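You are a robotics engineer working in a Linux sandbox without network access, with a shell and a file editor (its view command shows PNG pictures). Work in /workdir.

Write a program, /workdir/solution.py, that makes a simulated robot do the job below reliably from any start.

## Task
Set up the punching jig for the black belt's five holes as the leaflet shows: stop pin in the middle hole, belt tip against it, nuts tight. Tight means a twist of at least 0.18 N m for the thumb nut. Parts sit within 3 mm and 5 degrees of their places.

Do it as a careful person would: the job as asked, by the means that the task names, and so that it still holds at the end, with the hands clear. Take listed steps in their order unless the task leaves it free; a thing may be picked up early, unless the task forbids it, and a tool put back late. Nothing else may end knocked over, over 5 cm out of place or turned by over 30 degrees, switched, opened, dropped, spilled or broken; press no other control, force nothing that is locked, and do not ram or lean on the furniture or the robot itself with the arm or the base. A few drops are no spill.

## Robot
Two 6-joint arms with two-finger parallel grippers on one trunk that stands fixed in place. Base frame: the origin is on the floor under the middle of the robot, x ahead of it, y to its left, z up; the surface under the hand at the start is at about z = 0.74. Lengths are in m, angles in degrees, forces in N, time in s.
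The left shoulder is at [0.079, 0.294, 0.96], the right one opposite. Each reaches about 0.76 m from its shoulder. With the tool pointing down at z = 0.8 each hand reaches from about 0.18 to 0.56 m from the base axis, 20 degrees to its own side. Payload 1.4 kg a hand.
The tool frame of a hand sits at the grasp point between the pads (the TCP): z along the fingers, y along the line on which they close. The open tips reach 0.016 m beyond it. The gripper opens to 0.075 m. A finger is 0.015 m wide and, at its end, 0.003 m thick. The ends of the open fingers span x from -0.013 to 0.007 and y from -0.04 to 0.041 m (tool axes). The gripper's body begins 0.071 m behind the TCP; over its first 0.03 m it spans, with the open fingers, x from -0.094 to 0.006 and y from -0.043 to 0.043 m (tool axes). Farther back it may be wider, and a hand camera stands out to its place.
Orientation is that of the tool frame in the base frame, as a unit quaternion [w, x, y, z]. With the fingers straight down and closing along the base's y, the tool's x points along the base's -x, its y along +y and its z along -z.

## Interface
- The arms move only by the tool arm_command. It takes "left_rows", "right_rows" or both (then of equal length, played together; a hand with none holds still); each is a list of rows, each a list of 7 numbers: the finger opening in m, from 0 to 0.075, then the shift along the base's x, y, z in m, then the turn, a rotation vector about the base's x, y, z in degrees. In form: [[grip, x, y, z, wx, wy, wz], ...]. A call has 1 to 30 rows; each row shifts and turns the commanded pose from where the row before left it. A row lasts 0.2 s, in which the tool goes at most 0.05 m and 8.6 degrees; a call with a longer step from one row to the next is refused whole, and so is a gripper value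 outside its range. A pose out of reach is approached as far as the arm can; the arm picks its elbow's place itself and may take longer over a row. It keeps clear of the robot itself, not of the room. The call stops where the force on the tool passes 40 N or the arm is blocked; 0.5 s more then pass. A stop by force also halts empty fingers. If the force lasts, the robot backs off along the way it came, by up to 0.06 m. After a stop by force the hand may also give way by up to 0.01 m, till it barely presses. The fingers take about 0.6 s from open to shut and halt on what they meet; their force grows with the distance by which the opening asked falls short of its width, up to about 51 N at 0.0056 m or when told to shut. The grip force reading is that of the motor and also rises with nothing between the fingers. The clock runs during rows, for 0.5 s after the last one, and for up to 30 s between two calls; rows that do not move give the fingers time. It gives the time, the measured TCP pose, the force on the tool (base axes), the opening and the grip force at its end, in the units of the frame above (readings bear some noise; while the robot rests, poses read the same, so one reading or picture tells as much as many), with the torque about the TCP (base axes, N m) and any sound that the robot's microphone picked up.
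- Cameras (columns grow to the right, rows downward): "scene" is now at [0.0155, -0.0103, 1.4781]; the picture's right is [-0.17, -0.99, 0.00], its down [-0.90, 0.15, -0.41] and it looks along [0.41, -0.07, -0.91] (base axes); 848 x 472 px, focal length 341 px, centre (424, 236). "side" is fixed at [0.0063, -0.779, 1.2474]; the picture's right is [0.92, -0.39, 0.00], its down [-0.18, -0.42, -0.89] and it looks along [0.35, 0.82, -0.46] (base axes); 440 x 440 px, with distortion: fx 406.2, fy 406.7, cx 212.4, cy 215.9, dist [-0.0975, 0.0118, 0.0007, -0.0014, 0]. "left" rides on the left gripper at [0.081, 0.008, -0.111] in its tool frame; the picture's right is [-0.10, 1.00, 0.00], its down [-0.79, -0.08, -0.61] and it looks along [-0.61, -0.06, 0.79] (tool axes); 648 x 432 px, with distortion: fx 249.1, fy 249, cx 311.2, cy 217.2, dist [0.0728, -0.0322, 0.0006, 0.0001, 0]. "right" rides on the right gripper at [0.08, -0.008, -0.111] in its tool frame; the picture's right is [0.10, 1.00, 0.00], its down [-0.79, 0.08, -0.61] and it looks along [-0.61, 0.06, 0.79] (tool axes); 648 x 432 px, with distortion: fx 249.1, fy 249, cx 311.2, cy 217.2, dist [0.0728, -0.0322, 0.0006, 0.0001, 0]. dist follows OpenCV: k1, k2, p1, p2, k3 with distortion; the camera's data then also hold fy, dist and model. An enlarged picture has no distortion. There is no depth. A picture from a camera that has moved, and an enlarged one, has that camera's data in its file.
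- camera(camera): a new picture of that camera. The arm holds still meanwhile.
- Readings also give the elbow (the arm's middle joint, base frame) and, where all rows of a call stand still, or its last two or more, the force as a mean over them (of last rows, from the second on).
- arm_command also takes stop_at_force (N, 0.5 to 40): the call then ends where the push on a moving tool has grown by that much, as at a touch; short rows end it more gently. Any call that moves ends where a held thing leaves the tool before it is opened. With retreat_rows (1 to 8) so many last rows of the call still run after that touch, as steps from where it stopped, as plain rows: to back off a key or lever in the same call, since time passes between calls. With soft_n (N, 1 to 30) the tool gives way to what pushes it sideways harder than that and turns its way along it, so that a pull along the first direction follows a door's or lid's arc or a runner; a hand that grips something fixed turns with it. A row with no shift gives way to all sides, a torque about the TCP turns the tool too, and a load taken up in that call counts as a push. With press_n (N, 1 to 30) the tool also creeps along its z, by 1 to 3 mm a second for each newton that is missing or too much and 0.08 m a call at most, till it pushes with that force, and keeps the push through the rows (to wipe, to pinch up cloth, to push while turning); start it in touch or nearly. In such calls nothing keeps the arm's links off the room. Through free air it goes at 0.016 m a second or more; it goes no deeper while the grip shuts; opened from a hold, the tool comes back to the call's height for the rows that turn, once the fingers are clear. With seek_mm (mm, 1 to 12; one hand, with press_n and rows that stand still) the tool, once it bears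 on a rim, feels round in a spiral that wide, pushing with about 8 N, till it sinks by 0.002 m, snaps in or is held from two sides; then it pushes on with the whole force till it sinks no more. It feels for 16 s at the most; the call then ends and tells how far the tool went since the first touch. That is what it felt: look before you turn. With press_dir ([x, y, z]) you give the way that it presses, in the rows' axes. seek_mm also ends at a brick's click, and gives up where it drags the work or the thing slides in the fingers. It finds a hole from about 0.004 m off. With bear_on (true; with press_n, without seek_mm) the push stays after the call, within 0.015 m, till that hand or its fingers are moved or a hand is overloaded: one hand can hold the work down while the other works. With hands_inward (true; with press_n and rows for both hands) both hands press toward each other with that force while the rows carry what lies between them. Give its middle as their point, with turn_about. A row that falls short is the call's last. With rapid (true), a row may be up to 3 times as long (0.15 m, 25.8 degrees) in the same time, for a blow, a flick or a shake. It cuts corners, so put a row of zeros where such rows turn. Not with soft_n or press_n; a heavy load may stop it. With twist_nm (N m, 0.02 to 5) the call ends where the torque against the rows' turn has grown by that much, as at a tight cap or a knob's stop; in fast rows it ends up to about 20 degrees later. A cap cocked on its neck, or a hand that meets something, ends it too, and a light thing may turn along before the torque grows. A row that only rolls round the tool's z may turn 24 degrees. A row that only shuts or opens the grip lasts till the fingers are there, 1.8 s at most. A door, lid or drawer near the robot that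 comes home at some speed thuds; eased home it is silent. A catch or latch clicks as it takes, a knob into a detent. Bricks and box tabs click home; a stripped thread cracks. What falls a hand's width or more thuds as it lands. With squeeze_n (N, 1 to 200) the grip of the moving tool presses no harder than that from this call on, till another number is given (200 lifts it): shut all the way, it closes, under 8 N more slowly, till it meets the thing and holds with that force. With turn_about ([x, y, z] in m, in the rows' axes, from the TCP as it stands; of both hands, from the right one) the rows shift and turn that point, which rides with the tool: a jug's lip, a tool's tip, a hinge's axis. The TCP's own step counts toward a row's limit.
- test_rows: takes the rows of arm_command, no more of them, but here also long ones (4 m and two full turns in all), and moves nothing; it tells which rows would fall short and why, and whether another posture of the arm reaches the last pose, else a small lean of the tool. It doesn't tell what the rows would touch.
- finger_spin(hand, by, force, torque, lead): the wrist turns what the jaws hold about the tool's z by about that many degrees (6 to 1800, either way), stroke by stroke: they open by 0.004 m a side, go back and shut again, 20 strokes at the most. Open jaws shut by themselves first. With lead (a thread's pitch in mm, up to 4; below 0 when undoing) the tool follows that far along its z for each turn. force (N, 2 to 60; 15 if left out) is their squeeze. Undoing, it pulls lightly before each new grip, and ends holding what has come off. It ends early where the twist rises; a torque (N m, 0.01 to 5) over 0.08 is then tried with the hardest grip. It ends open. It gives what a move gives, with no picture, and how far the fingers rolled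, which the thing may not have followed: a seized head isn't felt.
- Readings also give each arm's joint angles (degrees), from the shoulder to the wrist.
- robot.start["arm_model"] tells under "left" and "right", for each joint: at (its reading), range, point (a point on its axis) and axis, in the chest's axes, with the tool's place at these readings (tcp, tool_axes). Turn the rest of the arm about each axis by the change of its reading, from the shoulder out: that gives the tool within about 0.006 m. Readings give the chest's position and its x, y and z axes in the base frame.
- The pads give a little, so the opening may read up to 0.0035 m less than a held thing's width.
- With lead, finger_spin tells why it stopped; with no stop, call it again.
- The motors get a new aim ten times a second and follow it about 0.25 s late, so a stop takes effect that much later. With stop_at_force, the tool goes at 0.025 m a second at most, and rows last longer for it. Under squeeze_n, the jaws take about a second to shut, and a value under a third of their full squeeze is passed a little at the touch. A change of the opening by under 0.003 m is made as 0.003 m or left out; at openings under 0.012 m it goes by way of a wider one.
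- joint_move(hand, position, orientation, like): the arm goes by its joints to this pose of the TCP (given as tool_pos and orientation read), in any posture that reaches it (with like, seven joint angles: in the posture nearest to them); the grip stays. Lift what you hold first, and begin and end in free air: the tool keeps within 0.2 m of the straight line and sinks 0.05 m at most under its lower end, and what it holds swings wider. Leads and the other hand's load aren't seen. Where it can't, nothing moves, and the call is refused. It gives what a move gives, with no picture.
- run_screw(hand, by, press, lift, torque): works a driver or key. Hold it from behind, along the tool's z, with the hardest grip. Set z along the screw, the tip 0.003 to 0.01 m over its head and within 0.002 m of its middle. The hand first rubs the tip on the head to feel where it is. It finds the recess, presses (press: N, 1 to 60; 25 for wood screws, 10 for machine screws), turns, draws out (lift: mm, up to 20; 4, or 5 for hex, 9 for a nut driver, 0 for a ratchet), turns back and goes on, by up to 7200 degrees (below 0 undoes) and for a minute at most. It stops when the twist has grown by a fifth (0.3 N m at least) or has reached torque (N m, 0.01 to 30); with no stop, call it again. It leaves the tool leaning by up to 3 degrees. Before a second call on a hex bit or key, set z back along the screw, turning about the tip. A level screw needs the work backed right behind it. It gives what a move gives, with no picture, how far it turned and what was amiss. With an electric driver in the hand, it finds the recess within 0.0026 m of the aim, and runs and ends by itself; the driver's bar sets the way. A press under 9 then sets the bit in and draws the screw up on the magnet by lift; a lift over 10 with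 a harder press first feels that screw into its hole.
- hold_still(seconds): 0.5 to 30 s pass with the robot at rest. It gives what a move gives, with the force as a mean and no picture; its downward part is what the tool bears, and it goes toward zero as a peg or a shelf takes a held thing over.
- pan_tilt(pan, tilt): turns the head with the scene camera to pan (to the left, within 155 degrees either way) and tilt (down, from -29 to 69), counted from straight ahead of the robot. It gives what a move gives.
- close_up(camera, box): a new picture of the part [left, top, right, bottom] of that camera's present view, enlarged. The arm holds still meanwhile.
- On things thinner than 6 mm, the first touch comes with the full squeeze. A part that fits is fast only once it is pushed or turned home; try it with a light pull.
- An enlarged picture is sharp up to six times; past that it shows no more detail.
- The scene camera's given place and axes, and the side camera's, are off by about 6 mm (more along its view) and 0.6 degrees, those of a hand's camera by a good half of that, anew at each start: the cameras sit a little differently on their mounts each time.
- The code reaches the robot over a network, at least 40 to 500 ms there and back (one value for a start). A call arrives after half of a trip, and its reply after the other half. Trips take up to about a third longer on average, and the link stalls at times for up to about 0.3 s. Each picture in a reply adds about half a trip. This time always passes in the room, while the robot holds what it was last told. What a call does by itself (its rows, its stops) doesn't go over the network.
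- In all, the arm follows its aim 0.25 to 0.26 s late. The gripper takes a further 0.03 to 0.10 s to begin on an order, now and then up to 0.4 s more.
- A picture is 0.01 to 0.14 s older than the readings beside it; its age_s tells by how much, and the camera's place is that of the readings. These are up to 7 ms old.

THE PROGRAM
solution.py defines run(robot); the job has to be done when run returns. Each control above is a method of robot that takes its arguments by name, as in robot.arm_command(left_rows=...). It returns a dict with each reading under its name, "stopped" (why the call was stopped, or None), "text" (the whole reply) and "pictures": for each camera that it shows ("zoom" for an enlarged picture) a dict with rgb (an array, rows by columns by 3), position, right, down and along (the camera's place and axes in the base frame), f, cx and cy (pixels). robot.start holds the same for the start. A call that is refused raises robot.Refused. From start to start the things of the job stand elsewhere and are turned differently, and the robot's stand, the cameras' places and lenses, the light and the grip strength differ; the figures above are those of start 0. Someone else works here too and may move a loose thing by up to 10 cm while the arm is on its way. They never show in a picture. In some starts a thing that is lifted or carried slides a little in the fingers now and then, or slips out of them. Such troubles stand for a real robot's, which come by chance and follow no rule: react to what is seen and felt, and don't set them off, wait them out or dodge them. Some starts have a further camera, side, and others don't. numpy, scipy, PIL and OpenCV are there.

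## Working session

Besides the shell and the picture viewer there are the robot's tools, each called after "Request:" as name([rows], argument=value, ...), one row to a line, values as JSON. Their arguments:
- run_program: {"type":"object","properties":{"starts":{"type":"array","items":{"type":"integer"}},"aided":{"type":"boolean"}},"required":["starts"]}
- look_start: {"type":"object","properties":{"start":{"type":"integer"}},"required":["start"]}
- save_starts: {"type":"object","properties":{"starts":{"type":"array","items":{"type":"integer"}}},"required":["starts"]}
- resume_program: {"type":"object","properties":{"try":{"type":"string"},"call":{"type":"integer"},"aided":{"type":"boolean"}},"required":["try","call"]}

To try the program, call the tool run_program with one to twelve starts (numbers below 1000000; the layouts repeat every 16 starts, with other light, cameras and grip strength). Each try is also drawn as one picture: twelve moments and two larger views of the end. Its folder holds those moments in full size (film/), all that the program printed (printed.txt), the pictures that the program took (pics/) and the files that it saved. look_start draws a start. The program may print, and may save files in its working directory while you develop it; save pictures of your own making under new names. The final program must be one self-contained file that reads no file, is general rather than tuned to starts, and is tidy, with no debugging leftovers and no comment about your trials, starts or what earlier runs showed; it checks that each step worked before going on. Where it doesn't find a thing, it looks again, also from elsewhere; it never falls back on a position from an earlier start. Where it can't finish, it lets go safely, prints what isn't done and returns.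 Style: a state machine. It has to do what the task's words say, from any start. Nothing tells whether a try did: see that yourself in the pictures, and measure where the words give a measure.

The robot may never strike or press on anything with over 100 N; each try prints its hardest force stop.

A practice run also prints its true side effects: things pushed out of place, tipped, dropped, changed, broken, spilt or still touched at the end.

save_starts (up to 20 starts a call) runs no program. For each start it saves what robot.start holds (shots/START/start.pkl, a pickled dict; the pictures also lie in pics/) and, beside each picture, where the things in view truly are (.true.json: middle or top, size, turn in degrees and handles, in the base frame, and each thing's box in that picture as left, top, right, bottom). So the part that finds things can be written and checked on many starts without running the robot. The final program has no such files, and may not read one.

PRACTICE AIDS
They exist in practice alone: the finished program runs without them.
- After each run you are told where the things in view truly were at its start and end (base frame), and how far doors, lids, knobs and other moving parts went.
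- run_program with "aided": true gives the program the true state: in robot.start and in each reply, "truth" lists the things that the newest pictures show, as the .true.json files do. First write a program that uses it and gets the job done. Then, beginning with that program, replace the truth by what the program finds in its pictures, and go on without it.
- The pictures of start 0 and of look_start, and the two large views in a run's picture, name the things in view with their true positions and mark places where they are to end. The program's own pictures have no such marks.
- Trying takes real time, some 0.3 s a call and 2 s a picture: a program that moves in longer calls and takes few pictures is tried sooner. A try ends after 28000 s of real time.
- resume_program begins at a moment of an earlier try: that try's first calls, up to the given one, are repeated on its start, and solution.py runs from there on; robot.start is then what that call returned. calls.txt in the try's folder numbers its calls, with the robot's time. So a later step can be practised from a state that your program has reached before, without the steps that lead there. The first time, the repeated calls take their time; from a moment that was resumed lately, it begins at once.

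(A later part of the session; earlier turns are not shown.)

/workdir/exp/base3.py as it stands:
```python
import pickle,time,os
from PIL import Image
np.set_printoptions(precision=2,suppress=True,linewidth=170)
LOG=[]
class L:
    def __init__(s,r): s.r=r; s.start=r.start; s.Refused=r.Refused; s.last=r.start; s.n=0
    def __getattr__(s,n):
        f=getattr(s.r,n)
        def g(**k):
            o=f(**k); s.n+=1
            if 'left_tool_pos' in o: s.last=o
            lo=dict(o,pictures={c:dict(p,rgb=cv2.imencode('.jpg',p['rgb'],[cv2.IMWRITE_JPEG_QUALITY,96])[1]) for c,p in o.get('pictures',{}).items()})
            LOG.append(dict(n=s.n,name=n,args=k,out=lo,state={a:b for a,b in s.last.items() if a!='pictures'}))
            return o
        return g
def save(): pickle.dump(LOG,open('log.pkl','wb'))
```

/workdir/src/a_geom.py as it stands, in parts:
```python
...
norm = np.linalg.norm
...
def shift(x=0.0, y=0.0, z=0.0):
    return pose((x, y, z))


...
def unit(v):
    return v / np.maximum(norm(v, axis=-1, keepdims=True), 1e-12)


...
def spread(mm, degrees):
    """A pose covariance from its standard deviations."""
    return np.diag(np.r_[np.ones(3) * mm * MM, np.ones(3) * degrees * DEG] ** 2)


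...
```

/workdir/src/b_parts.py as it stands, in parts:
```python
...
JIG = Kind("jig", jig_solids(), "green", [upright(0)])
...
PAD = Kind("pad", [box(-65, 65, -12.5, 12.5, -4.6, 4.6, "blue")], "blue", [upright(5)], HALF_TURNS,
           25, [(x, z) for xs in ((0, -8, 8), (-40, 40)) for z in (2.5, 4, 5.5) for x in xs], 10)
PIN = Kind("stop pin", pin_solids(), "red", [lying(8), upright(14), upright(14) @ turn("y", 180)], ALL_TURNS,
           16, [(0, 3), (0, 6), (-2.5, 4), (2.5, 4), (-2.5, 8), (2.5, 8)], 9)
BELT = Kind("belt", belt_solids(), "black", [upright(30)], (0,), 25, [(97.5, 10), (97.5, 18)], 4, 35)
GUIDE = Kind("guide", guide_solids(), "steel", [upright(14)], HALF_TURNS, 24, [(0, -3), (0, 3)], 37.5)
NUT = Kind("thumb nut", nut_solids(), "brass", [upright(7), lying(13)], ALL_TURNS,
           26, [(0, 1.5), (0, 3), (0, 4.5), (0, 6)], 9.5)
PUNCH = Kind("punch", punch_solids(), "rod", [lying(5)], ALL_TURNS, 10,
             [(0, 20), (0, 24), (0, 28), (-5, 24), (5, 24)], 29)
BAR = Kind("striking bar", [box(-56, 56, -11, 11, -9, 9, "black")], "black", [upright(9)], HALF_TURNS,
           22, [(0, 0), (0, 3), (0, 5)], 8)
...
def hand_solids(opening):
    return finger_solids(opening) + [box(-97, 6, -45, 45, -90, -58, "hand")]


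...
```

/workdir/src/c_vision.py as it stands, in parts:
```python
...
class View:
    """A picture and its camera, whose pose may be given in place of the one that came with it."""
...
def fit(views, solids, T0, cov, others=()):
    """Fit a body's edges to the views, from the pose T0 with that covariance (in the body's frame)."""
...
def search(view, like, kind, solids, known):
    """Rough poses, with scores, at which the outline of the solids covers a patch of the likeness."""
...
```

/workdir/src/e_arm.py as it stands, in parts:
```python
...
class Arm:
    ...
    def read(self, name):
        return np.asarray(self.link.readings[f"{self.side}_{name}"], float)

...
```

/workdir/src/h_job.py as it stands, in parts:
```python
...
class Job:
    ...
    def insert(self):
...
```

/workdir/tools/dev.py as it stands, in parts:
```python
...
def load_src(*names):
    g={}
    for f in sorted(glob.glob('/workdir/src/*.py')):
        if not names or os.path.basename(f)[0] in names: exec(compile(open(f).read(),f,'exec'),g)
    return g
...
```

```bash
cd /workdir && cat > /tmp/bias.py <<'EOF'
import sys,re; sys.path.insert(0,'/workdir/tools')
from dev import *
g=load_src(); globals().update(g)
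np.set_printoptions(precision=2,suppress=True,linewidth=170)
K={k.name.split()[-1]:k for k in (PAD,PIN,GUIDE,NUT,PUNCH,BAR,BELT)}
if not os.path.exists('/tmp/chk.pkl'):
  D=[]
  for d in sorted(glob.glob('/workdir/runs/021_*')+glob.glob('/workdir/runs/018_*')):
    if not os.path.exists(d+'/log.pkl'): continue
    run=os.path.basename(d); L=pickle.load(open(d+'/log.pkl','rb')); F={f['n']:f for f in pickle.load(open(d+'/fits.pkl','rb'))}
    T=open(d+'/debug.txt').read().split('\n')
    for i,l in enumerate(T):
        if '== check' in l and 'sits' in T[i+3]:
            f=F[int(re.search(r'fit (\d+)',T[i+2])[1])]; c,cam=f['cams'][0]; p=list(L[c-1]['out']['pictures'].values())[0]
            st=L[c-1]['state']; hand=[T_ for n,k,T_ in f['others'] if n=='hand' and k>2][0]; jig=[T_ for n,k,T_ in f['others'] if n=='jig'][0]
            D.append(dict(run=run,name=f['name'],p=p,cam=cam,T0=f['T0'],hand=hand,jig=jig))
  pickle.dump(D,open('/tmp/chk.pkl','wb'))
D=pickle.load(open('/tmp/chk.pkl','rb'))
def others(d):
    o=[(hand_solids(0.075),d['hand']),(JIG.solids,d['jig'])]
    if d['name'] in('nut','punch','bar'): o.append((GUIDE.solids,d['jig']@shift(z=0.0381)))
    return o
def view(d): return View(dict(d['p'],rgb=cv2.imdecode(d['p']['rgb'],1)),d['cam'])
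if __name__=='__main__':
  for name in sys.argv[1:]:
    R=[]
    for d in [d for d in D if d['name']==name][:36]:
        f=fit([view(d)],K[name].solids,d['T0'],spread(2,1),others(d)); f=fit([view(d)],K[name].solids,f.pose,spread(5,1),others(d))
        ray=d['T0'][:3,3]-d['cam'][:3,3]; e=(f.pose-d['T0'])[:3,3]; t=d['hand'][:3,:3].T@e
        R.append([e@unit(ray)*1e3,e@unit(ray)/norm(ray)*100,*(t*1e3),f.quality])
    R=np.array(R); print(name,len(R),'along mm,%, tool xyz, q: median',np.median(R,0),'sd',R.std(0))
EOF
python /tmp/bias.py nut pin punch pad guide bar belt
```

```text
nut 30 along mm,%, tool xyz, q: median [ 0.07  0.04 -0.45  0.01  0.06  0.71] sd [0.9  0.51 0.59 0.26 0.75 0.07]
pin 17 along mm,%, tool xyz, q: median [-1.3  -0.67  0.43 -0.   -1.07  0.83] sd [0.75 0.41 0.66 0.2  0.61 0.06]
punch 36 along mm,%, tool xyz, q: median [ 0.41  0.21 -0.4   0.09  0.28  0.91] sd [0.79 0.4  0.88 0.26 0.54 0.12]
pad 17 along mm,%, tool xyz, q: median [ 1.81  1.09 -0.92  0.13  1.58  0.89] sd [1.14 0.62 0.97 0.27 0.83 0.1 ]
guide 16 along mm,%, tool xyz, q: median [ 0.13  0.07 -0.18 -0.15  0.13  0.85] sd [0.45 0.27 0.41 0.27 0.35 0.03]
bar 14 along mm,%, tool xyz, q: median [ 1.02  0.59  0.08 -0.03  1.17  0.85] sd [0.95 0.58 0.64 0.47 0.84 0.05]
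belt 17 along mm,%, tool xyz, q: median [ 3.2   1.34 -2.35  0.    2.34  0.83] sd [0.87 0.44 0.87 0.29 0.9  0.07]
```

```bash
cd /workdir && wc -l src/*.py && cat tools/build.sh && cat src/a_geom.py src/b_parts.py
```

```text
  232 src/a_geom.py
  156 src/b_parts.py
  320 src/c_vision.py
   75 src/d_kin.py
  254 src/e_arm.py
  235 src/f_bench.py
  189 src/g_plan.py
  399 src/h_job.py
 1860 total
cd /workdir; cat src/*.py exp/base3.py exp/debug.py exp/$1.py > solution.py; python -m py_compile solution.py
import copy
import functools
import itertools
import re
from collections import namedtuple

import cv2
import numpy as np
from scipy.spatial import ConvexHull
from scipy.spatial.transform import Rotation

MM = 0.001
DEG = np.pi / 180
TABLE = 0.74
UP = np.array([0.0, 0.0, 1.0])

norm = np.linalg.norm
inv = np.linalg.inv


# ---------------------------------------------------------------- poses

def pose(p=(0, 0, 0), rot=None):
    T = np.eye(4)
    T[:3, 3] = p
    if rot is not None:
        T[:3, :3] = rot
    return T


def shift(x=0.0, y=0.0, z=0.0):
    return pose((x, y, z))


def raised(T, height):
    return shift(z=height) @ T


def rotation(vector):
    return cv2.Rodrigues(np.asarray(vector, float))[0]


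def rotation_vector(rot):
    return Rotation.from_matrix(rot).as_rotvec()


def turn(axis, degrees):
    return pose(rot=rotation(np.eye(3)["xyz".index(axis)] * degrees * DEG))


def nudge(step):
    """The pose of a small step given as (shift, rotation vector)."""
    return pose(step[:3], rotation(step[3:]))


def step_of(T):
    return np.r_[T[:3, 3], rotation_vector(T[:3, :3])]


def carry_step(T):
    """The matrix that takes a step in the frame T to the frame in which T is given."""
    A = np.zeros((6, 6))
    A[:3, :3] = A[3:, 3:] = T[:3, :3]
    A[:3, 3:] = np.cross(T[:3, 3], T[:3, :3], axisb=0, axisc=0)
    return A


def apply(T, points):
    return np.asarray(points) @ T[:3, :3].T + T[:3, 3]


def unit(v):
    return v / np.maximum(norm(v, axis=-1, keepdims=True), 1e-12)


def heading(T):
    return np.arctan2(T[1, 0], T[0, 0]) / DEG


def gap(A, B):
    """Distance in m and angle in degrees between two poses."""
    return norm(A[:3, 3] - B[:3, 3]), norm(rotation_vector(A[:3, :3].T @ B[:3, :3])) / DEG


def blend(A, B, share):
    rot = rotation(share * rotation_vector(B[:3, :3] @ A[:3, :3].T)) @ A[:3, :3]
    return pose(A[:3, 3] + share * (B[:3, 3] - A[:3, 3]), rot)


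def frame_along(z, p=(0, 0, 0)):
    """The frame at p whose z is the given direction, turned no more than that needs."""
    z = unit(np.asarray(z, float))
    axis = np.cross(UP, z)
    axis = unit(axis) if norm(axis) > 1e-9 else np.array([1.0, 0, 0])
    return pose(p, rotation(axis * np.arccos(np.clip(z[2], -1, 1))))


def spread(mm, degrees):
    """A pose covariance from its standard deviations."""
    return np.diag(np.r_[np.ones(3) * mm * MM, np.ones(3) * degrees * DEG] ** 2)


# ---------------------------------------------------------------- shapes (sizes in mm)

class Solid:
    """A convex piece of one material, with the straight edges that a camera may see."""

    at = np.eye(4)
    flat = False  # a mere mark on another piece's face
    sunk = 0.0  # how far behind that face it still shows

    def __init__(self, corners, material, lines=()):
        self.corners = np.asarray(corners, float) * MM
        self.material = material
        self.lines = [(np.array(a) * MM, np.array(b) * MM) for a, b in lines]
        planes = ConvexHull(self.corners).equations
        self.planes = planes[np.unique(planes.round(6) + 0.0, axis=0, return_index=True)[1]]
        self.middle = (self.corners.min(0) + self.corners.max(0)) / 2
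        self.radius = norm(self.corners - self.middle, axis=1).max()

    def edges(self, eye, spacing):
        """Points along the edges, and the edges' directions there."""
        return sample_lines(self.lines, spacing)

    def moved(self, T):
        other = copy.copy(self)
        other.corners, other.middle = apply(T, self.corners), apply(T, self.middle)
        other.lines = [apply(T, line) for line in self.lines]
        other.planes, other.at = self.planes @ inv(T), T @ self.at
        return other

    def touches(self, points, margin):
        return np.any(np.all(points @ self.planes[:, :3].T + self.planes[:, 3] < margin, axis=1))

    def skin(self, spacing):
        """Points all over the surface."""
        found = []
        for a, b, c in self.corners[ConvexHull(self.corners).simplices]:
            u, v = (np.linspace(0, 1, int(max(lengths) / spacing) + 2)
                    for lengths in ((norm(b - a), norm(c - a)), (norm(c - b),)))
            found.append((a + u[:, None, None] * (b - a + v[:, None] * (c - b))).reshape(-1, 3))
        found = np.vstack(found)
        return np.vstack([self.corners, found[np.unique((found / spacing).round(), axis=0, return_index=True)[1]]])


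class Round(Solid):
    """A cylinder or cone frustum round the z of the frame `at`."""

    def __init__(self, x, y, z0, z1, d0, d1, material, at=np.eye(4)):
        self.at = at @ shift(x * MM, y * MM)
        self.rims = [(z0 * MM, d0 * MM / 2), (z1 * MM, d1 * MM / 2)]
        corners = np.vstack([self.rim(z, r, 16)[0] for z, r in self.rims])
        super().__init__(corners / MM, material)

    def rim(self, z, r, count):
        a = np.arange(count) * 2 * np.pi / count
        points = np.c_[r * np.cos(a), r * np.sin(a), np.full(count, z)]
        return apply(self.at, points), np.c_[-np.sin(a), np.cos(a), 0 * a] @ self.at[:3, :3].T

    def edges(self, eye, spacing):
        rims = self.rims[1:] if self.flat else self.rims
        found = [self.rim(z, r, max(10, int(2 * np.pi * r / spacing))) for z, r in rims]
        (z0, r0), (z1, r1) = self.rims
        e = apply(inv(self.at), eye)
        reach = (r0 + (r1 - r0) * (e[2] - z0) / (z1 - z0)) / max(np.hypot(e[0], e[1]), 1e-9)
        if not self.flat and abs(reach) < 1:
            angles = np.arctan2(e[1], e[0]) + np.arccos(reach) * np.array([-1, 1])
            found.append(sample_lines(
                [apply(self.at, [[r * np.cos(a), r * np.sin(a), z] for z, r in self.rims]) for a in angles], spacing))
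        return np.vstack([f[0] for f in found]), np.vstack([f[1] for f in found])


def sample_lines(lines, spacing):
    points, directions = [np.zeros((0, 3))], [np.zeros((0, 3))]
    for a, b in lines:
        count = int(norm(b - a) / spacing)
        points.append(a + (b - a) * ((np.arange(count) + 0.5) / max(count, 1))[:, None])
        directions.append(np.tile(unit(b - a), (count, 1)))
    return np.vstack(points), np.vstack(directions)


def prism(outline, z0, z1, material):
    low, high = ([(x, y, z) for x, y in outline] for z in (z0, z1))
    lines = [(ring[i - 1], ring[i]) for ring in (low, high) for i in range(len(ring))] + list(zip(low, high))
    return Solid(low + high, material, lines)


def box(x0, x1, y0, y1, z0, z1, material):
    return prism([(x0, y0), (x1, y0), (x1, y1), (x0, y1)], z0, z1, material)


def mark(x, y, z, diameter, material, at=np.eye(4), depth=0.0):
    """A round spot on a face, or that far under it."""
    spot = Round(x, y, z - depth - 0.1, z - depth + 0.05, diameter, diameter, material, at)
    spot.flat, spot.sunk = True, 1.8 * depth * MM
    return spot


def bore(x, y, z, mouth, diameter, at=np.eye(4), materials=("bevel", "hole")):
    """The look of a chamfered hole."""
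    return [mark(x, y, z, mouth, materials[0], at), mark(x, y, z, diameter, materials[1], at, (mouth - diameter) / 2)]


def lathe(x, y, profile, material, at=np.eye(4)):
    """A turned piece from its (height, diameter) profile."""
    return [Round(x, y, z0, z1, d0, d1, material, at)
            for (z0, d0), (z1, d1) in zip(profile, profile[1:]) if z1 > z0]


def cast(eye, rays, bodies):
    """Distance, material and normal of what each ray meets first; the table lies behind all."""
    depth = np.where(rays[:, 2] < -1e-6, (TABLE - 0.03 - eye[2]) / np.minimum(rays[:, 2], -1e-6), 9.0)
    depth = np.maximum(depth, 0.5)
    material = np.full(len(rays), "wood", object)
    normal = np.tile(UP, (len(rays), 1))
    for solids, T in bodies:
        origin, local = apply(inv(T), eye), rays @ T[:3, :3]
        for solid in solids:
            to = solid.middle - origin
            near = np.flatnonzero((local @ to) ** 2 > to @ to - solid.radius ** 2)
            if not len(near):
                continue
            slope = local[near] @ solid.planes[:, :3].T
            slope[np.abs(slope) < 1e-9] = 1e-9
            t = -(solid.planes[:, :3] @ origin + solid.planes[:, 3]) / slope
            entries = np.where(slope < 0, t, -np.inf)
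            entry = entries.max(1)
            hit = (entry < np.where(slope > 0, t, np.inf).min(1)) & (entry > 0) & (entry - solid.sunk < depth[near])
            index = near[hit]
            depth[index], material[index] = entry[hit] - solid.sunk, solid.material
            normal[index] = solid.planes[entries[hit].argmax(1), :3] @ T[:3, :3].T
    return depth, material, normal


# ---------------------------------------------------------------- the jig and its parts (sizes in mm)
# The jig's x runs along the channel from the stop to the belt's coil; its origin lies on the table
# under the pad's middle. Each part's frame is its middle, with the jig's axes when it is in place.

PLATE_TOP, BED_TOP, BLOCK_TOP, STUD_TOP = 10.0, 20.1, 24.1, 61.4
STUDS = ((-60.0, 31.0), (60.0, -31.0))
STOP_X = -114.0
HOLE_PITCH, RACK_PITCH = 22.0, 36.0
THREAD_LENGTH, THREAD_PITCH = 7.0, 1.25
TIGHT_ENOUGH, TIGHT = 0.24, 0.33  # N m on a nut: the least that is accepted, and what is aimed for
IDLE_TWIST = 0.05  # what the wrist's friction adds to the reading
EASEL_SLOPE = 2.4  # a leaflet rises no more steeply than this
SIGNS = (-1, 1)


def jig_solids():
    solids = [box(-144.7, 159.6, -49.8, 49.8, 2, PLATE_TOP, "green"),
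              box(-145.1, -66.3, -13.2, 13.2, PLATE_TOP, BED_TOP, "steel"),
              box(66.3, 84.9, -13.2, 13.2, PLATE_TOP, BED_TOP, "steel"),
              box(84.9, 154.8, -22, 22, PLATE_TOP, BED_TOP, "steel")]
    for a, b in itertools.product(SIGNS, SIGNS):
        solids.append(box(30.1 * a, 84.9 * a, 14 * b, 45.8 * b, PLATE_TOP, BLOCK_TOP, "green"))
        solids.append(mark(7 + 139 * a, 37 * b, PLATE_TOP + 0.7, 7.8, "steel"))
    for x, y in STUDS:
        solids += lathe(x, y, [(BLOCK_TOP, 7.7), (STUD_TOP - 2.8, 7.7), (STUD_TOP, 6)], "steel")
    for k in (-1, 0, 1):
        solids += bore(STOP_X + 16 * k, 0, BED_TOP, 9.8, 8.2)
    return solids


def guide_solids():
    solids = [box(-75, 75, -12, 12, -14, 14, "steel")]
    for x, y in STUDS:
        s = np.sign(x)
        solids += [box(46 * s, 75 * s, -12 * s, -44 * s, -14, 14, "steel"), *bore(x, y, 14, 11, 9)]
    for k in range(-2, 3):
        solids += bore(HOLE_PITCH * k, 0, 14, 12.6, 10.8)
    return solids


def belt_solids():
    half = [(-126, 2.3), (-117.6, 8.2), (-104.6, 12.5), (97.5, 12.5)]
    coil = shift(97.5 * MM, 0, 0.3 * MM) @ turn("x", 90)
    return [prism(half + [(x, -y) for x, y in half[::-1]], -30, -26.6, "black"),
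            Round(0, 0, -12.5, 12.5, 58.7, 58.7, "black", coil)]


def nut_solids():
    solids = lathe(0, 0, [(-7, 17), (-2.7, 17), (-2.7, 25.85), (6.2, 25.85), (7, 25.15)], "brass")
    for face in (np.eye(4), turn("x", 180)):
        solids.append(mark(0, 0, 7, 10.45, "brass bore", face))
    return solids


def pin_solids():
    return (lathe(0, 0, [(-14, 6), (-13, 7.6), (-5, 7.6)], "steel")
            + lathe(0, 0, [(-5, 16), (11, 16), (14, 13)], "red") + [mark(0, 0, 14, 13, "red top")])


def punch_solids():
    return (lathe(0, 0, [(-36, 5), (-28, 10.1), (34.7, 10.1)], "rod") + lathe(0, 0, [(34.7, 10.1), (36, 7.65)], "steel")
            + [mark(0, 0, 36, 3.85, "hole")])


class Kind:
    """What is known of a sort of thing before it is seen.

    rests: how it may lie on the table, the steadiest first. turns: the turns about its z that leave it the same.
    width: its size between the fingers, which close along its y. pinches: (x, z) of the places
    to take it by, the best first. entry: how far it goes down from the first touch to its seat.
    """

    def __init__(self, name, solids, colour, rests, turns=(0,), width=0, pinches=(), entry=0, squeeze=200):
        self.name, self.solids, self.colour, self.rests = name, solids, colour, rests
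        self.turns = [turn("z", angle) for angle in turns]
        self.round = len(self.turns) > 2
        self.width, self.entry, self.squeeze = width * MM, entry * MM, squeeze
        self.pinches = [np.array([x, 0, z]) * MM for x, z in pinches]
        self.skin = np.vstack([solid.skin(4 * MM) for solid in solids if not solid.flat])


def upright(height):
    return shift(z=height * MM)


def lying(height):
    return upright(height) @ turn("y", 90)


HALF_TURNS, ALL_TURNS = (0, 180), range(0, 360, 15)
JIG = Kind("jig", jig_solids(), "green", [upright(0)])
RACK = Kind("rack", [box(-98, 98, -19, 19, 0, 35.5, "walnut")], "walnut", [upright(0)], HALF_TURNS)
HOLDER = Kind("holder", [box(-26, 26, -19, 19, 0, 15.8, "walnut")], "walnut", [upright(0)], HALF_TURNS)
PAD = Kind("pad", [box(-65, 65, -12.5, 12.5, -4.6, 4.6, "blue")], "blue", [upright(5)], HALF_TURNS,
           25, [(x, z) for xs in ((0, -8, 8), (-40, 40)) for z in (2.5, 4, 5.5) for x in xs], 10)
PIN = Kind("stop pin", pin_solids(), "red", [lying(8), upright(14), upright(14) @ turn("y", 180)], ALL_TURNS,
           16, [(0, 3), (0, 6), (-2.5, 4), (2.5, 4), (-2.5, 8), (2.5, 8)], 9)
BELT = Kind("belt", belt_solids(), "black", [upright(30)], (0,), 25, [(97.5, 10), (97.5, 18)], 4, 35)
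GUIDE = Kind("guide", guide_solids(), "steel", [upright(14)], HALF_TURNS, 24, [(0, -3), (0, 3)], 37.5)
NUT = Kind("thumb nut", nut_solids(), "brass", [upright(7), lying(13)], ALL_TURNS,
           26, [(0, 1.5), (0, 3), (0, 4.5), (0, 6)], 9.5)
PUNCH = Kind("punch", punch_solids(), "rod", [lying(5)], ALL_TURNS, 10,
             [(0, 20), (0, 24), (0, 28), (-5, 24), (5, 24)], 29)
BAR = Kind("striking bar", [box(-56, 56, -11, 11, -9, 9, "black")], "black", [upright(9)], HALF_TURNS,
           22, [(0, 0), (0, 3), (0, 5)], 8)


# ---------------------------------------------------------------- the hand (sizes in mm, tool frame)

FULL_OPENING = 0.075
FINGER_FRONT = 6.1
# z, x of the back edge, thickness
FINGER_BLADE = ((16, -6.4, 2.74), (-11.35, -26.8, 7.68), (-45, -40.4, 21.8))
FINGER_BULK = ((16, -7, 3), (-11.35, -28, 8), (-27, -45, 14), (-39, -61, 20), (-46, -77, 23), (-50, -99, 26),
               (-64, -99, 26))
PINCH = np.array([-1.0, 0.0, 11.0]) * MM  # the middle of the pads' ends


def finger_solids(opening, material="hand", sections=FINGER_BULK):
    solids, inner = [], opening / MM / 2 + 0.13
    for s in SIGNS:
        rings = [[(FINGER_FRONT, s * inner, z), (FINGER_FRONT, s * (inner + thick), z),
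                  (back, s * (inner + thick), z), (back, s * inner, z)] for z, back, thick in sections]
        for a, b in zip(rings, rings[1:]):
            tip = [(a[0], a[1]), (a[0], a[3])] if a is rings[0] else []
            solids.append(Solid(a + b, material, [(a[1], b[1]), (a[3], b[3])] + tip))
    return solids


def hand_solids(opening):
    return finger_solids(opening) + [box(-97, 6, -45, 45, -90, -58, "hand")]


def hand_skins():
    """Points on the right finger, shut, and on the rest of the hand with some room round it."""
    finger = np.vstack([solid.skin((2.5 if k == 0 else 7) * MM) for k, solid in enumerate(finger_solids(0)[6:])])
    body = [box(-101, 9, -47, 47, -92, -58, "hand"), box(-15, 75, -16, 16, -135, -108, "hand"),
            box(60, 108, -28, 28, -142, -98, "hand"), box(-90, 2, -46, 46, -260, -92, "hand")]
    return finger, np.vstack([solid.skin(spacing * MM) for solid, spacing in zip(body, (8, 12, 10, 22))])


FINGER_SKIN, BODY_SKIN = hand_skins()


def hand_skin(opening):
    finger = FINGER_SKIN + (0, opening / 2, 0)
    return np.vstack([finger, finger * (1, -1, 1), BODY_SKIN])


OPEN_HAND = hand_skin(FULL_OPENING)

# the slab that the arms stand on, in the base frame
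TRUNK = [box(-100, 166, -440, 440, 820, 880, "hand")]
TRUNK_EDGE, TRUNK_SIDE, TRUNK_TOP = TRUNK[0].corners.max(0)
```

```bash
cd /workdir && cat src/c_vision.py
```

```text
# ---------------------------------------------------------------- seeing

# Colours are compared as logarithms (brightness, red-green, yellow-blue), so that the step across
# an edge doesn't depend on the exposure or the colour cast.
TO_TONE = np.array([[1 / 3, 1 / 3, 1 / 3], [1, -1, 0], [0.5, 0.5, -1]], np.float32)

# material: its tone against the table's, and how much its brightness varies with the light
TONES = {
    "wood": (0.0, 0.0, 0.0, 0.15),
    "green": (-0.65, -0.50, -0.50, 0.25),
    "steel": (0.1, -0.10, -0.30, 0.45),
    "bevel": (-0.5, -0.10, -0.30, 0.45),
    "finger": (-1.2, -0.10, -0.35, 0.4),
    "rod": (-0.4, -0.03, -0.18, 0.45),
    "brass bore": (-1.0, 0.15, 0.5, 0.45),
    "hole": (-1.3, -0.15, -0.35, 0.5),
    "blue": (-0.15, -0.62, -0.88, 0.25),
    "red": (-0.7, 1.0, 0.38, 0.3),
    "red top": (-0.5, 0.7, 0.15, 0.4),
    "brass": (-0.2, 0.13, 0.66, 0.6),
    "black": (-0.9, -0.11, -0.34, 0.4),
    "walnut": (-0.7, 0.22, 0.17, 0.3),
    "hand": (-1.2, -0.10, -0.35, 0.4),
}
SHADE = 0.35
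SEEN = 0.45  # the quality from which a fit is believed
CONFIRMED = 0.3  # the same where the thing has just been seen there
FOUND = 0.4  # the least quality, weighed by how well the outline matched, of a thing that was searched for

Fit = namedtuple("Fit", "pose cov quality count")
Edges = namedtuple("Edges", "view points directions step slack typed")


class View:
    """A picture and its camera, whose pose may be given in place of the one that came with it."""

    def __init__(self, picture, camera=None):
        self.rgb = np.asarray(picture["rgb"])
        self.size = np.array(self.rgb.shape[1::-1])
        self.f = np.array([picture["f"], picture.get("fy", picture["f"])], float)
        self.centre = np.array([picture["cx"], picture["cy"]], float) - 0.5
        self.dist = np.asarray(picture.get("dist", np.zeros(5)), float)
        self.camera = camera_pose(picture) if camera is None else camera
        self.tone = np.log(self.rgb.astype(np.float32) + 10) @ TO_TONE.T

    @property
    def eye(self):
        return self.camera[:3, 3]

    def project(self, points):
        local = (np.asarray(points) - self.eye) @ self.camera[:3, :3]
        xy = np.clip(local[..., :2] / np.maximum(local[..., 2:], 1e-3), -1.6, 1.6)
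        k1, k2, p1, p2, _ = self.dist
        x, y, r2 = xy[..., 0], xy[..., 1], np.minimum((xy ** 2).sum(-1), 2.6)
        gain = 1 + k1 * r2 + k2 * r2 ** 2
        bent = np.stack([x * gain + 2 * p1 * x * y + p2 * (r2 + 2 * x * x),
                         y * gain + 2 * p2 * x * y + p1 * (r2 + 2 * y * y)], -1)
        return bent * self.f + self.centre

    def inside(self, uv, margin=0):
        return np.all((uv >= margin) & (uv <= self.size - 1 - margin), axis=-1)

    def pixel(self, point):
        """The size in m of one pixel at that point."""
        return max((point - self.eye) @ self.camera[:3, 2], 0.03) / self.f[0]


def camera_pose(picture):
    axes = np.column_stack([picture["right"], picture["down"], picture["along"]])
    return pose(picture["position"], Rotation.from_matrix(axes).as_matrix())


def lookup(image, uv):
    flat = uv.reshape(-1, uv.shape[-2], 2).astype(np.float32)
    return cv2.remap(image, flat, None, cv2.INTER_LINEAR, borderMode=cv2.BORDER_REPLICATE).reshape(*uv.shape[:-1], -1)


def visible_edges(view, solids, T, others, most=2400):
    """Edge points of a body that the view should show, each with the change of tone across it."""
    eye = apply(inv(T), view.eye)
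    found = [np.zeros((0, 7))]
    for solid in solids:
        middle = apply(T, solid.middle)
        pixel = view.pixel(middle)
        if view.inside(view.project(middle), -1.5 * solid.radius / pixel):
            points, directions = solid.edges(eye, max(3 * pixel, min(8 * pixel, solid.radius / 8)))
            found.append(np.c_[points, directions, np.full(len(points), solid.sunk)])
    found = np.vstack(found)
    found = found[view.inside(view.project(apply(T, found[:, :3])), 6)]
    found = found[np.linspace(0, len(found) - 1, min(len(found), most)).astype(int)]
    points, directions = found[:, :3], found[:, 3:6]

    rays = apply(T, points) - view.eye
    distance, rays = norm(rays, axis=1) - found[:, 6], unit(rays)
    across = np.cross(rays, directions @ T[:3, :3].T)
    side = unit(across) * 2.0 / view.f[0]
    bodies = [(solids, T)] + list(others)
    depth = cast(view.eye, rays, bodies)[0]
    keep = np.flatnonzero((depth > distance - 0.4 * MM) & (norm(across, axis=1) > 0.3))
    (d0, m0, n0), (d1, m1, n1) = (cast(view.eye, unit(rays[keep] + s * side[keep]), bodies) for s in (-1, 1))
    typed = m0 != m1
    real = (typed | ((n0 * n1).sum(1) < 0.8)) & (m0 != "hand") & (m1 != "hand")
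    real &= np.minimum(d0, d1) > distance[keep] - (3 * MM + 8 * distance[keep] / view.f[0]) / norm(across[keep], axis=1)
    t0, t1 = (np.array([TONES[name] for name in m]).reshape(-1, 4) for m in (m0, m1))
    step = t1[:, :3] - t0[:, :3]
    step[:, 0] += SHADE * (n1[:, 2] - n0[:, 2])
    slack = np.hypot(t0[:, 3], t1[:, 3])
    return Edges(view, points[keep][real], directions[keep][real], step[real], slack[real], typed[real])


def edge_normals(edges, T):
    """Where the edge points fall in the picture, and the unit normals of the edges there."""
    world = apply(T, edges.points)
    uv = edges.view.project(world)
    along = unit(edges.view.project(world + 0.1 * MM * edges.directions @ T[:3, :3].T) - uv)
    return uv, np.c_[-along[:, 1], along[:, 0]]


def edge_match(edges, step):
    """0 to 1: how well measured steps of tone (edge, trial, 3) agree with the expected ones."""
    expected = edges.step[:, None, :]
    colour = norm(edges.step[:, 1:], axis=1)[:, None]
    off = step - 0.8 * expected
    light = (off[..., 0] / (edges.slack[:, None] + 0.3 * np.abs(expected[..., 0]) + 0.5 * colour)) ** 2
    hue = (off[..., 1:] ** 2).sum(-1) / (0.12 + 0.35 * colour) ** 2
    strength = (step ** 2).sum(-1)
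    return strength / (strength + 0.12 ** 2) * np.exp(-0.5 * hue) / (1 + light / 3) ** 2


def best_shift(edges, T, reach):
    """The shift in the picture, up to reach pixels, under which the edges match best, and that match."""
    pick = np.linspace(0, len(edges.points) - 1, min(len(edges.points), 250)).astype(int)
    edges = Edges(edges.view, *(a[pick] for a in edges[1:]))
    uv, normal = edge_normals(edges, T)
    stride = max(1.5, reach / 14)
    tone = cv2.GaussianBlur(edges.view.tone, (0, 0), 0.5 * stride)
    ticks = np.arange(-reach, reach + 1e-6, stride)
    shifts = np.array([s for s in itertools.product(ticks, ticks) if norm(s) <= reach])
    at, half = uv[:, None] + shifts, max(2.0, 1.1 * stride) * normal[:, None]
    match = edge_match(edges, lookup(tone, at + half) - lookup(tone, at - half)) * edges.view.inside(at)
    score = np.average(match, axis=0, weights=0.3 + edges.typed) * (1 - 0.1 * (norm(shifts, axis=1) / reach) ** 2)
    return shifts[score.argmax()], score.max(), stride


def edge_offsets(edges, T, reach):
    """For each edge point: how far along its normal the matching edge lies, and how well it matches."""
    uv, normal = edge_normals(edges, T)
    ticks = np.arange(-int(reach) - 4, int(reach) + 5)
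    line = uv[:, None] + ticks[:, None] * normal[:, None]
    along = np.c_[normal[:, 1], -normal[:, 0]][:, None]
    profile = sum(lookup(edges.view.tone, line + k * along) for k in (-1.5, 0, 1.5)) / 3
    slope = norm(profile[:, 4:-2] - profile[:, 2:-4], axis=-1)
    before, here, after = slope[:, :-2], slope[:, 1:-1], slope[:, 2:]
    match = edge_match(edges, (profile[:, 7:-1] + profile[:, 6:-2] - profile[:, 2:-6] - profile[:, 1:-7]) / 2)
    match = match * ((here >= before) & (here > after) & edges.view.inside(line[:, 4:-4], 2))
    ticks = ticks[4:-4]
    rank = match * np.sqrt(here / (here.max(1, keepdims=True) + 1e-6)) * np.exp(-0.5 * (ticks / (0.8 * reach)) ** 2)
    row, best = np.arange(len(uv)), rank.argmax(1)
    a, b, c = before[row, best], here[row, best], after[row, best]
    fraction = np.clip(0.5 * (a - c) / np.minimum(a - 2 * b + c, -1e-6), -0.5, 0.5)
    return ticks[best] + fraction, match[row, best]


def edge_jacobian(edges, T):
    """Pixels that each edge point moves along its normal for a step of the body."""
    uv, normal = edge_normals(edges, T)
    moved = [edges.view.project(apply(T @ nudge(1e-5 * e), edges.points)) for e in np.eye(6)]
    return np.stack([((m - uv) * normal).sum(1) for m in moved], 1) / 1e-5


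def agreement(normals, agrees, weights):
    """0 to 1: how well the edges agree, as a whole and in the direction in which they do so least."""
    shown, matched = (normals.T @ (normals * w[:, None]) + np.eye(3) for w in (weights, weights * agrees))
    return np.sqrt(np.average(agrees, weights=weights) * np.linalg.eigvals(inv(shown) @ matched).real.min())


def fit(views, solids, T0, cov, others=()):
    """Fit a body's edges to the views, from the pose T0 with that covariance (in the body's frame)."""
    def gather(T):
        found = (visible_edges(view, solids, T, others) for view in views)
        return [edges for edges in found if len(edges.points) > 8]

    T, sets = T0, gather(T0)
    if not sets:
        return Fit(T0, cov, 0.0, 0)
    main = max(sets, key=lambda edges: len(edges.points))
    middle = main.points.mean(0)
    J = np.stack([main.view.project(apply(T0 @ nudge(1e-5 * e), middle)) - main.view.project(apply(T0, middle))
                  for e in np.eye(6)], 1) / 1e-5
    reach = 2.5 * np.sqrt(np.linalg.eigvalsh(J @ cov @ J.T).max())
    remaining = cov
    if reach > 6:
        offset, _, stride = best_shift(main, T0, min(reach, 120))
        gain = cov @ J.T @ inv(J @ cov @ J.T + np.eye(2) * stride ** 2 / 4)
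        T, remaining = T0 @ nudge(gain @ offset), cov - gain @ J @ cov
        sets = gather(T)
    doubt = max([np.sqrt(np.einsum("ij,jk,ik->i", j, remaining, j)).mean()
                 for j in (edge_jacobian(edges, T) for edges in sets)], default=0)
    reaches = [r for r in (20, 14, 10, 7, 5) if r < 4 * doubt + 4] + [4, 3, 3]
    prior = inv(cov + 1e-12 * np.eye(6))
    information = prior
    for k, reach in enumerate(reaches):
        if k in (2, len(reaches) - 2):
            sets = gather(T)
        if not sets:
            return Fit(T0, cov, 0.0, 0)
        offset, match = np.hstack([edge_offsets(edges, T, reach) for edges in sets])
        J = np.vstack([edge_jacobian(edges, T) for edges in sets])
        typed = np.hstack([edges.typed for edges in sets])
        strength = match * (0.4 + 0.6 * typed) * min(1, 12 / np.sqrt(len(J)))
        drift, step = step_of(inv(T0) @ T), np.zeros(6)
        for scale in (0.6 * reach, 0.4 * reach, 0.3 * reach, 0.25 * reach):
            weight = strength / (1 + ((offset - J @ step) / scale) ** 2) ** 2 / max(1, reach / 4) ** 2
            information = prior + J.T @ (J * weight[:, None])
            step = np.linalg.solve(information, J.T @ (weight * offset) - prior @ drift)
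        T = T @ nudge(step)
    agrees = np.minimum(match / 0.35, 1) * np.exp(-0.5 * ((offset - J @ step) / 1.5) ** 2)
    return Fit(T, inv(information), agreement(unit(J[:, :3]), agrees, 0.2 + typed), len(J))


# ---------------------------------------------------------------- searching

def table_tone(view):
    spots = np.array([(x, y, TABLE) for x in np.arange(0.25, 0.66, 0.01) for y in np.arange(-0.6, 0.6, 0.01)])
    uv = view.project(spots)
    uv = uv[view.inside(uv)]
    tones = lookup(view.tone, uv[None])[0] if len(uv) > 30 else view.tone.reshape(-1, 3)
    return np.median(tones[tones[:, 2] >= np.percentile(tones[:, 2], 35)], axis=0)


def likeness(view, material):
    """For each pixel, from 0 to 1: that it shows the material and not the table."""
    tone = cv2.GaussianBlur(view.tone, (0, 0), 0.8) - table_tone(view)

    def chance(name):
        *mean, slack = TONES[name]
        off = (tone - np.float32(mean)) / np.float32([slack + 0.1, *[0.08 + 0.2 * norm(mean[1:])] * 2])
        return np.exp(-0.5 * (off ** 2).sum(-1))

    own = chance(material)
    return own / (own + chance("wood") + 0.05)


def change(view, earlier):
    """For each pixel, from 0 to 1: that it shows something else than in the earlier view."""
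    step = cv2.GaussianBlur(view.tone - earlier.tone, (0, 0), 0.8)
    step = ((step - np.median(step, axis=(0, 1))) ** 2 @ np.float32([1, 3, 3])) ** 2
    return step / (step + 0.25 ** 4)


def silhouette(view, solids, T, corner, size):
    """The mask of a body in the part of the picture that begins at the corner."""
    mask = np.zeros(size[::-1], np.uint8)
    for solid in solids:
        uv = (view.project(apply(T, solid.corners)) - corner) * 8
        cv2.fillConvexPoly(mask, cv2.convexHull(uv.astype(np.int32)), 1, shift=3)
    return mask


def on_table(view, uv, height):
    """The point of the table over which that pixel's ray passes at that height."""
    ray = view.camera[:3, :3] @ np.r_[(uv - view.centre) / view.f, 1]
    return view.eye + ray * (TABLE + height - view.eye[2]) / min(ray[2], -0.05) - UP * height


def match_outline(view, like, solids, T, patch):
    """Slide the body's outline over a patch of the likeness; the best score and the pose there."""
    uv = view.project(apply(T, np.vstack([solid.corners for solid in solids])))
    rim = max(2, int(4 * MM / view.pixel(T[:3, 3])))
    corner = np.floor(uv.min(0)).astype(int) - rim
    size = np.ceil(uv.max(0)).astype(int) + rim + 1 - corner
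    inner = silhouette(view, solids, T, corner, size)
    ring = cv2.dilate(inner, np.ones((2 * rim + 1,) * 2, np.uint8)) - inner
    template = (inner / max(inner.sum(), 1) - ring / max(ring.sum(), 1)).astype(np.float32)
    (left, top), extent = patch[:2] - size // 2, patch[2:] + size
    area = cv2.warpAffine(like, np.float32([[1, 0, -left], [0, 1, -top]]), tuple(int(v) for v in extent))
    _, score, _, place = cv2.minMaxLoc(cv2.matchTemplate(area, template, cv2.TM_CCORR))
    middle = view.project(T[:3, 3]) + (left, top) + place - corner
    return score, pose(on_table(view, middle, T[2, 3] - TABLE) + UP * (T[2, 3] - TABLE), T[:3, :3])


def search(view, like, kind, solids, known):
    """Rough poses, with scores, at which the outline of the solids covers a patch of the likeness."""
    blobs = cv2.morphologyEx((like > 0.5).astype(np.uint8), cv2.MORPH_CLOSE, np.ones((3, 3), np.uint8))
    _, _, patches, middles = cv2.connectedComponentsWithStats(blobs)
    found = []
    for patch, uv in zip(patches[1:], middles[1:]):
        if patch[4] < 20:
            continue
        ray = unit(on_table(view, uv, 0) - view.eye)
        ground = max((view.eye + ray * cast(view.eye, ray[None], known)[0])[2] - TABLE, 0)
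        for rest in (raised(rest, ground) for rest in kind.rests):
            spot = on_table(view, uv, rest[2, 3])
            if not (0.1 < spot[0] < 0.8 and abs(spot[1]) < 0.75 and ground < 0.07):
                continue
            if not 0.15 < patch[4] / max(silhouette(view, solids, pose(spot) @ rest, np.zeros(2), view.size).sum(), 1) < 6:
                continue
            yaws = (np.arange(0, 360, 15) if abs(rest[2, 2]) < 0.5 else [0]) if kind.round \
                else np.arange(0, 360 / len(kind.turns), 5)
            tried = [match_outline(view, like, solids, pose(spot) @ turn("z", yaw) @ rest, patch[:4]) for yaw in yaws]
            scores = np.array([score for score, _ in tried])
            peaks = (scores >= np.roll(scores, 1)) & (scores >= np.roll(scores, -1)) & (scores > 0.8 * scores.max())
            found += [tried[k] for k in np.flatnonzero(peaks) if scores[k] > 0.2]
    return found


def search_colour(view, kind, known):
    """Where the view shows the kind's colour, outside the known bodies."""
    like = likeness(view, kind.colour)
    for solids, T in known:
        like *= 1 - silhouette(view, solids, T, np.zeros(2), view.size)
    return search(view, like, kind, [solid for solid in kind.solids if solid.material == kind.colour], [])


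def world_spread(T, mm, degrees):
    """The covariance, in the body's frame, of doubts given along the base's axes."""
    A = carry_step(pose(rot=T[:3, :3].T))
    return A @ spread(np.asarray(mm), np.asarray(degrees)) @ A.T
```

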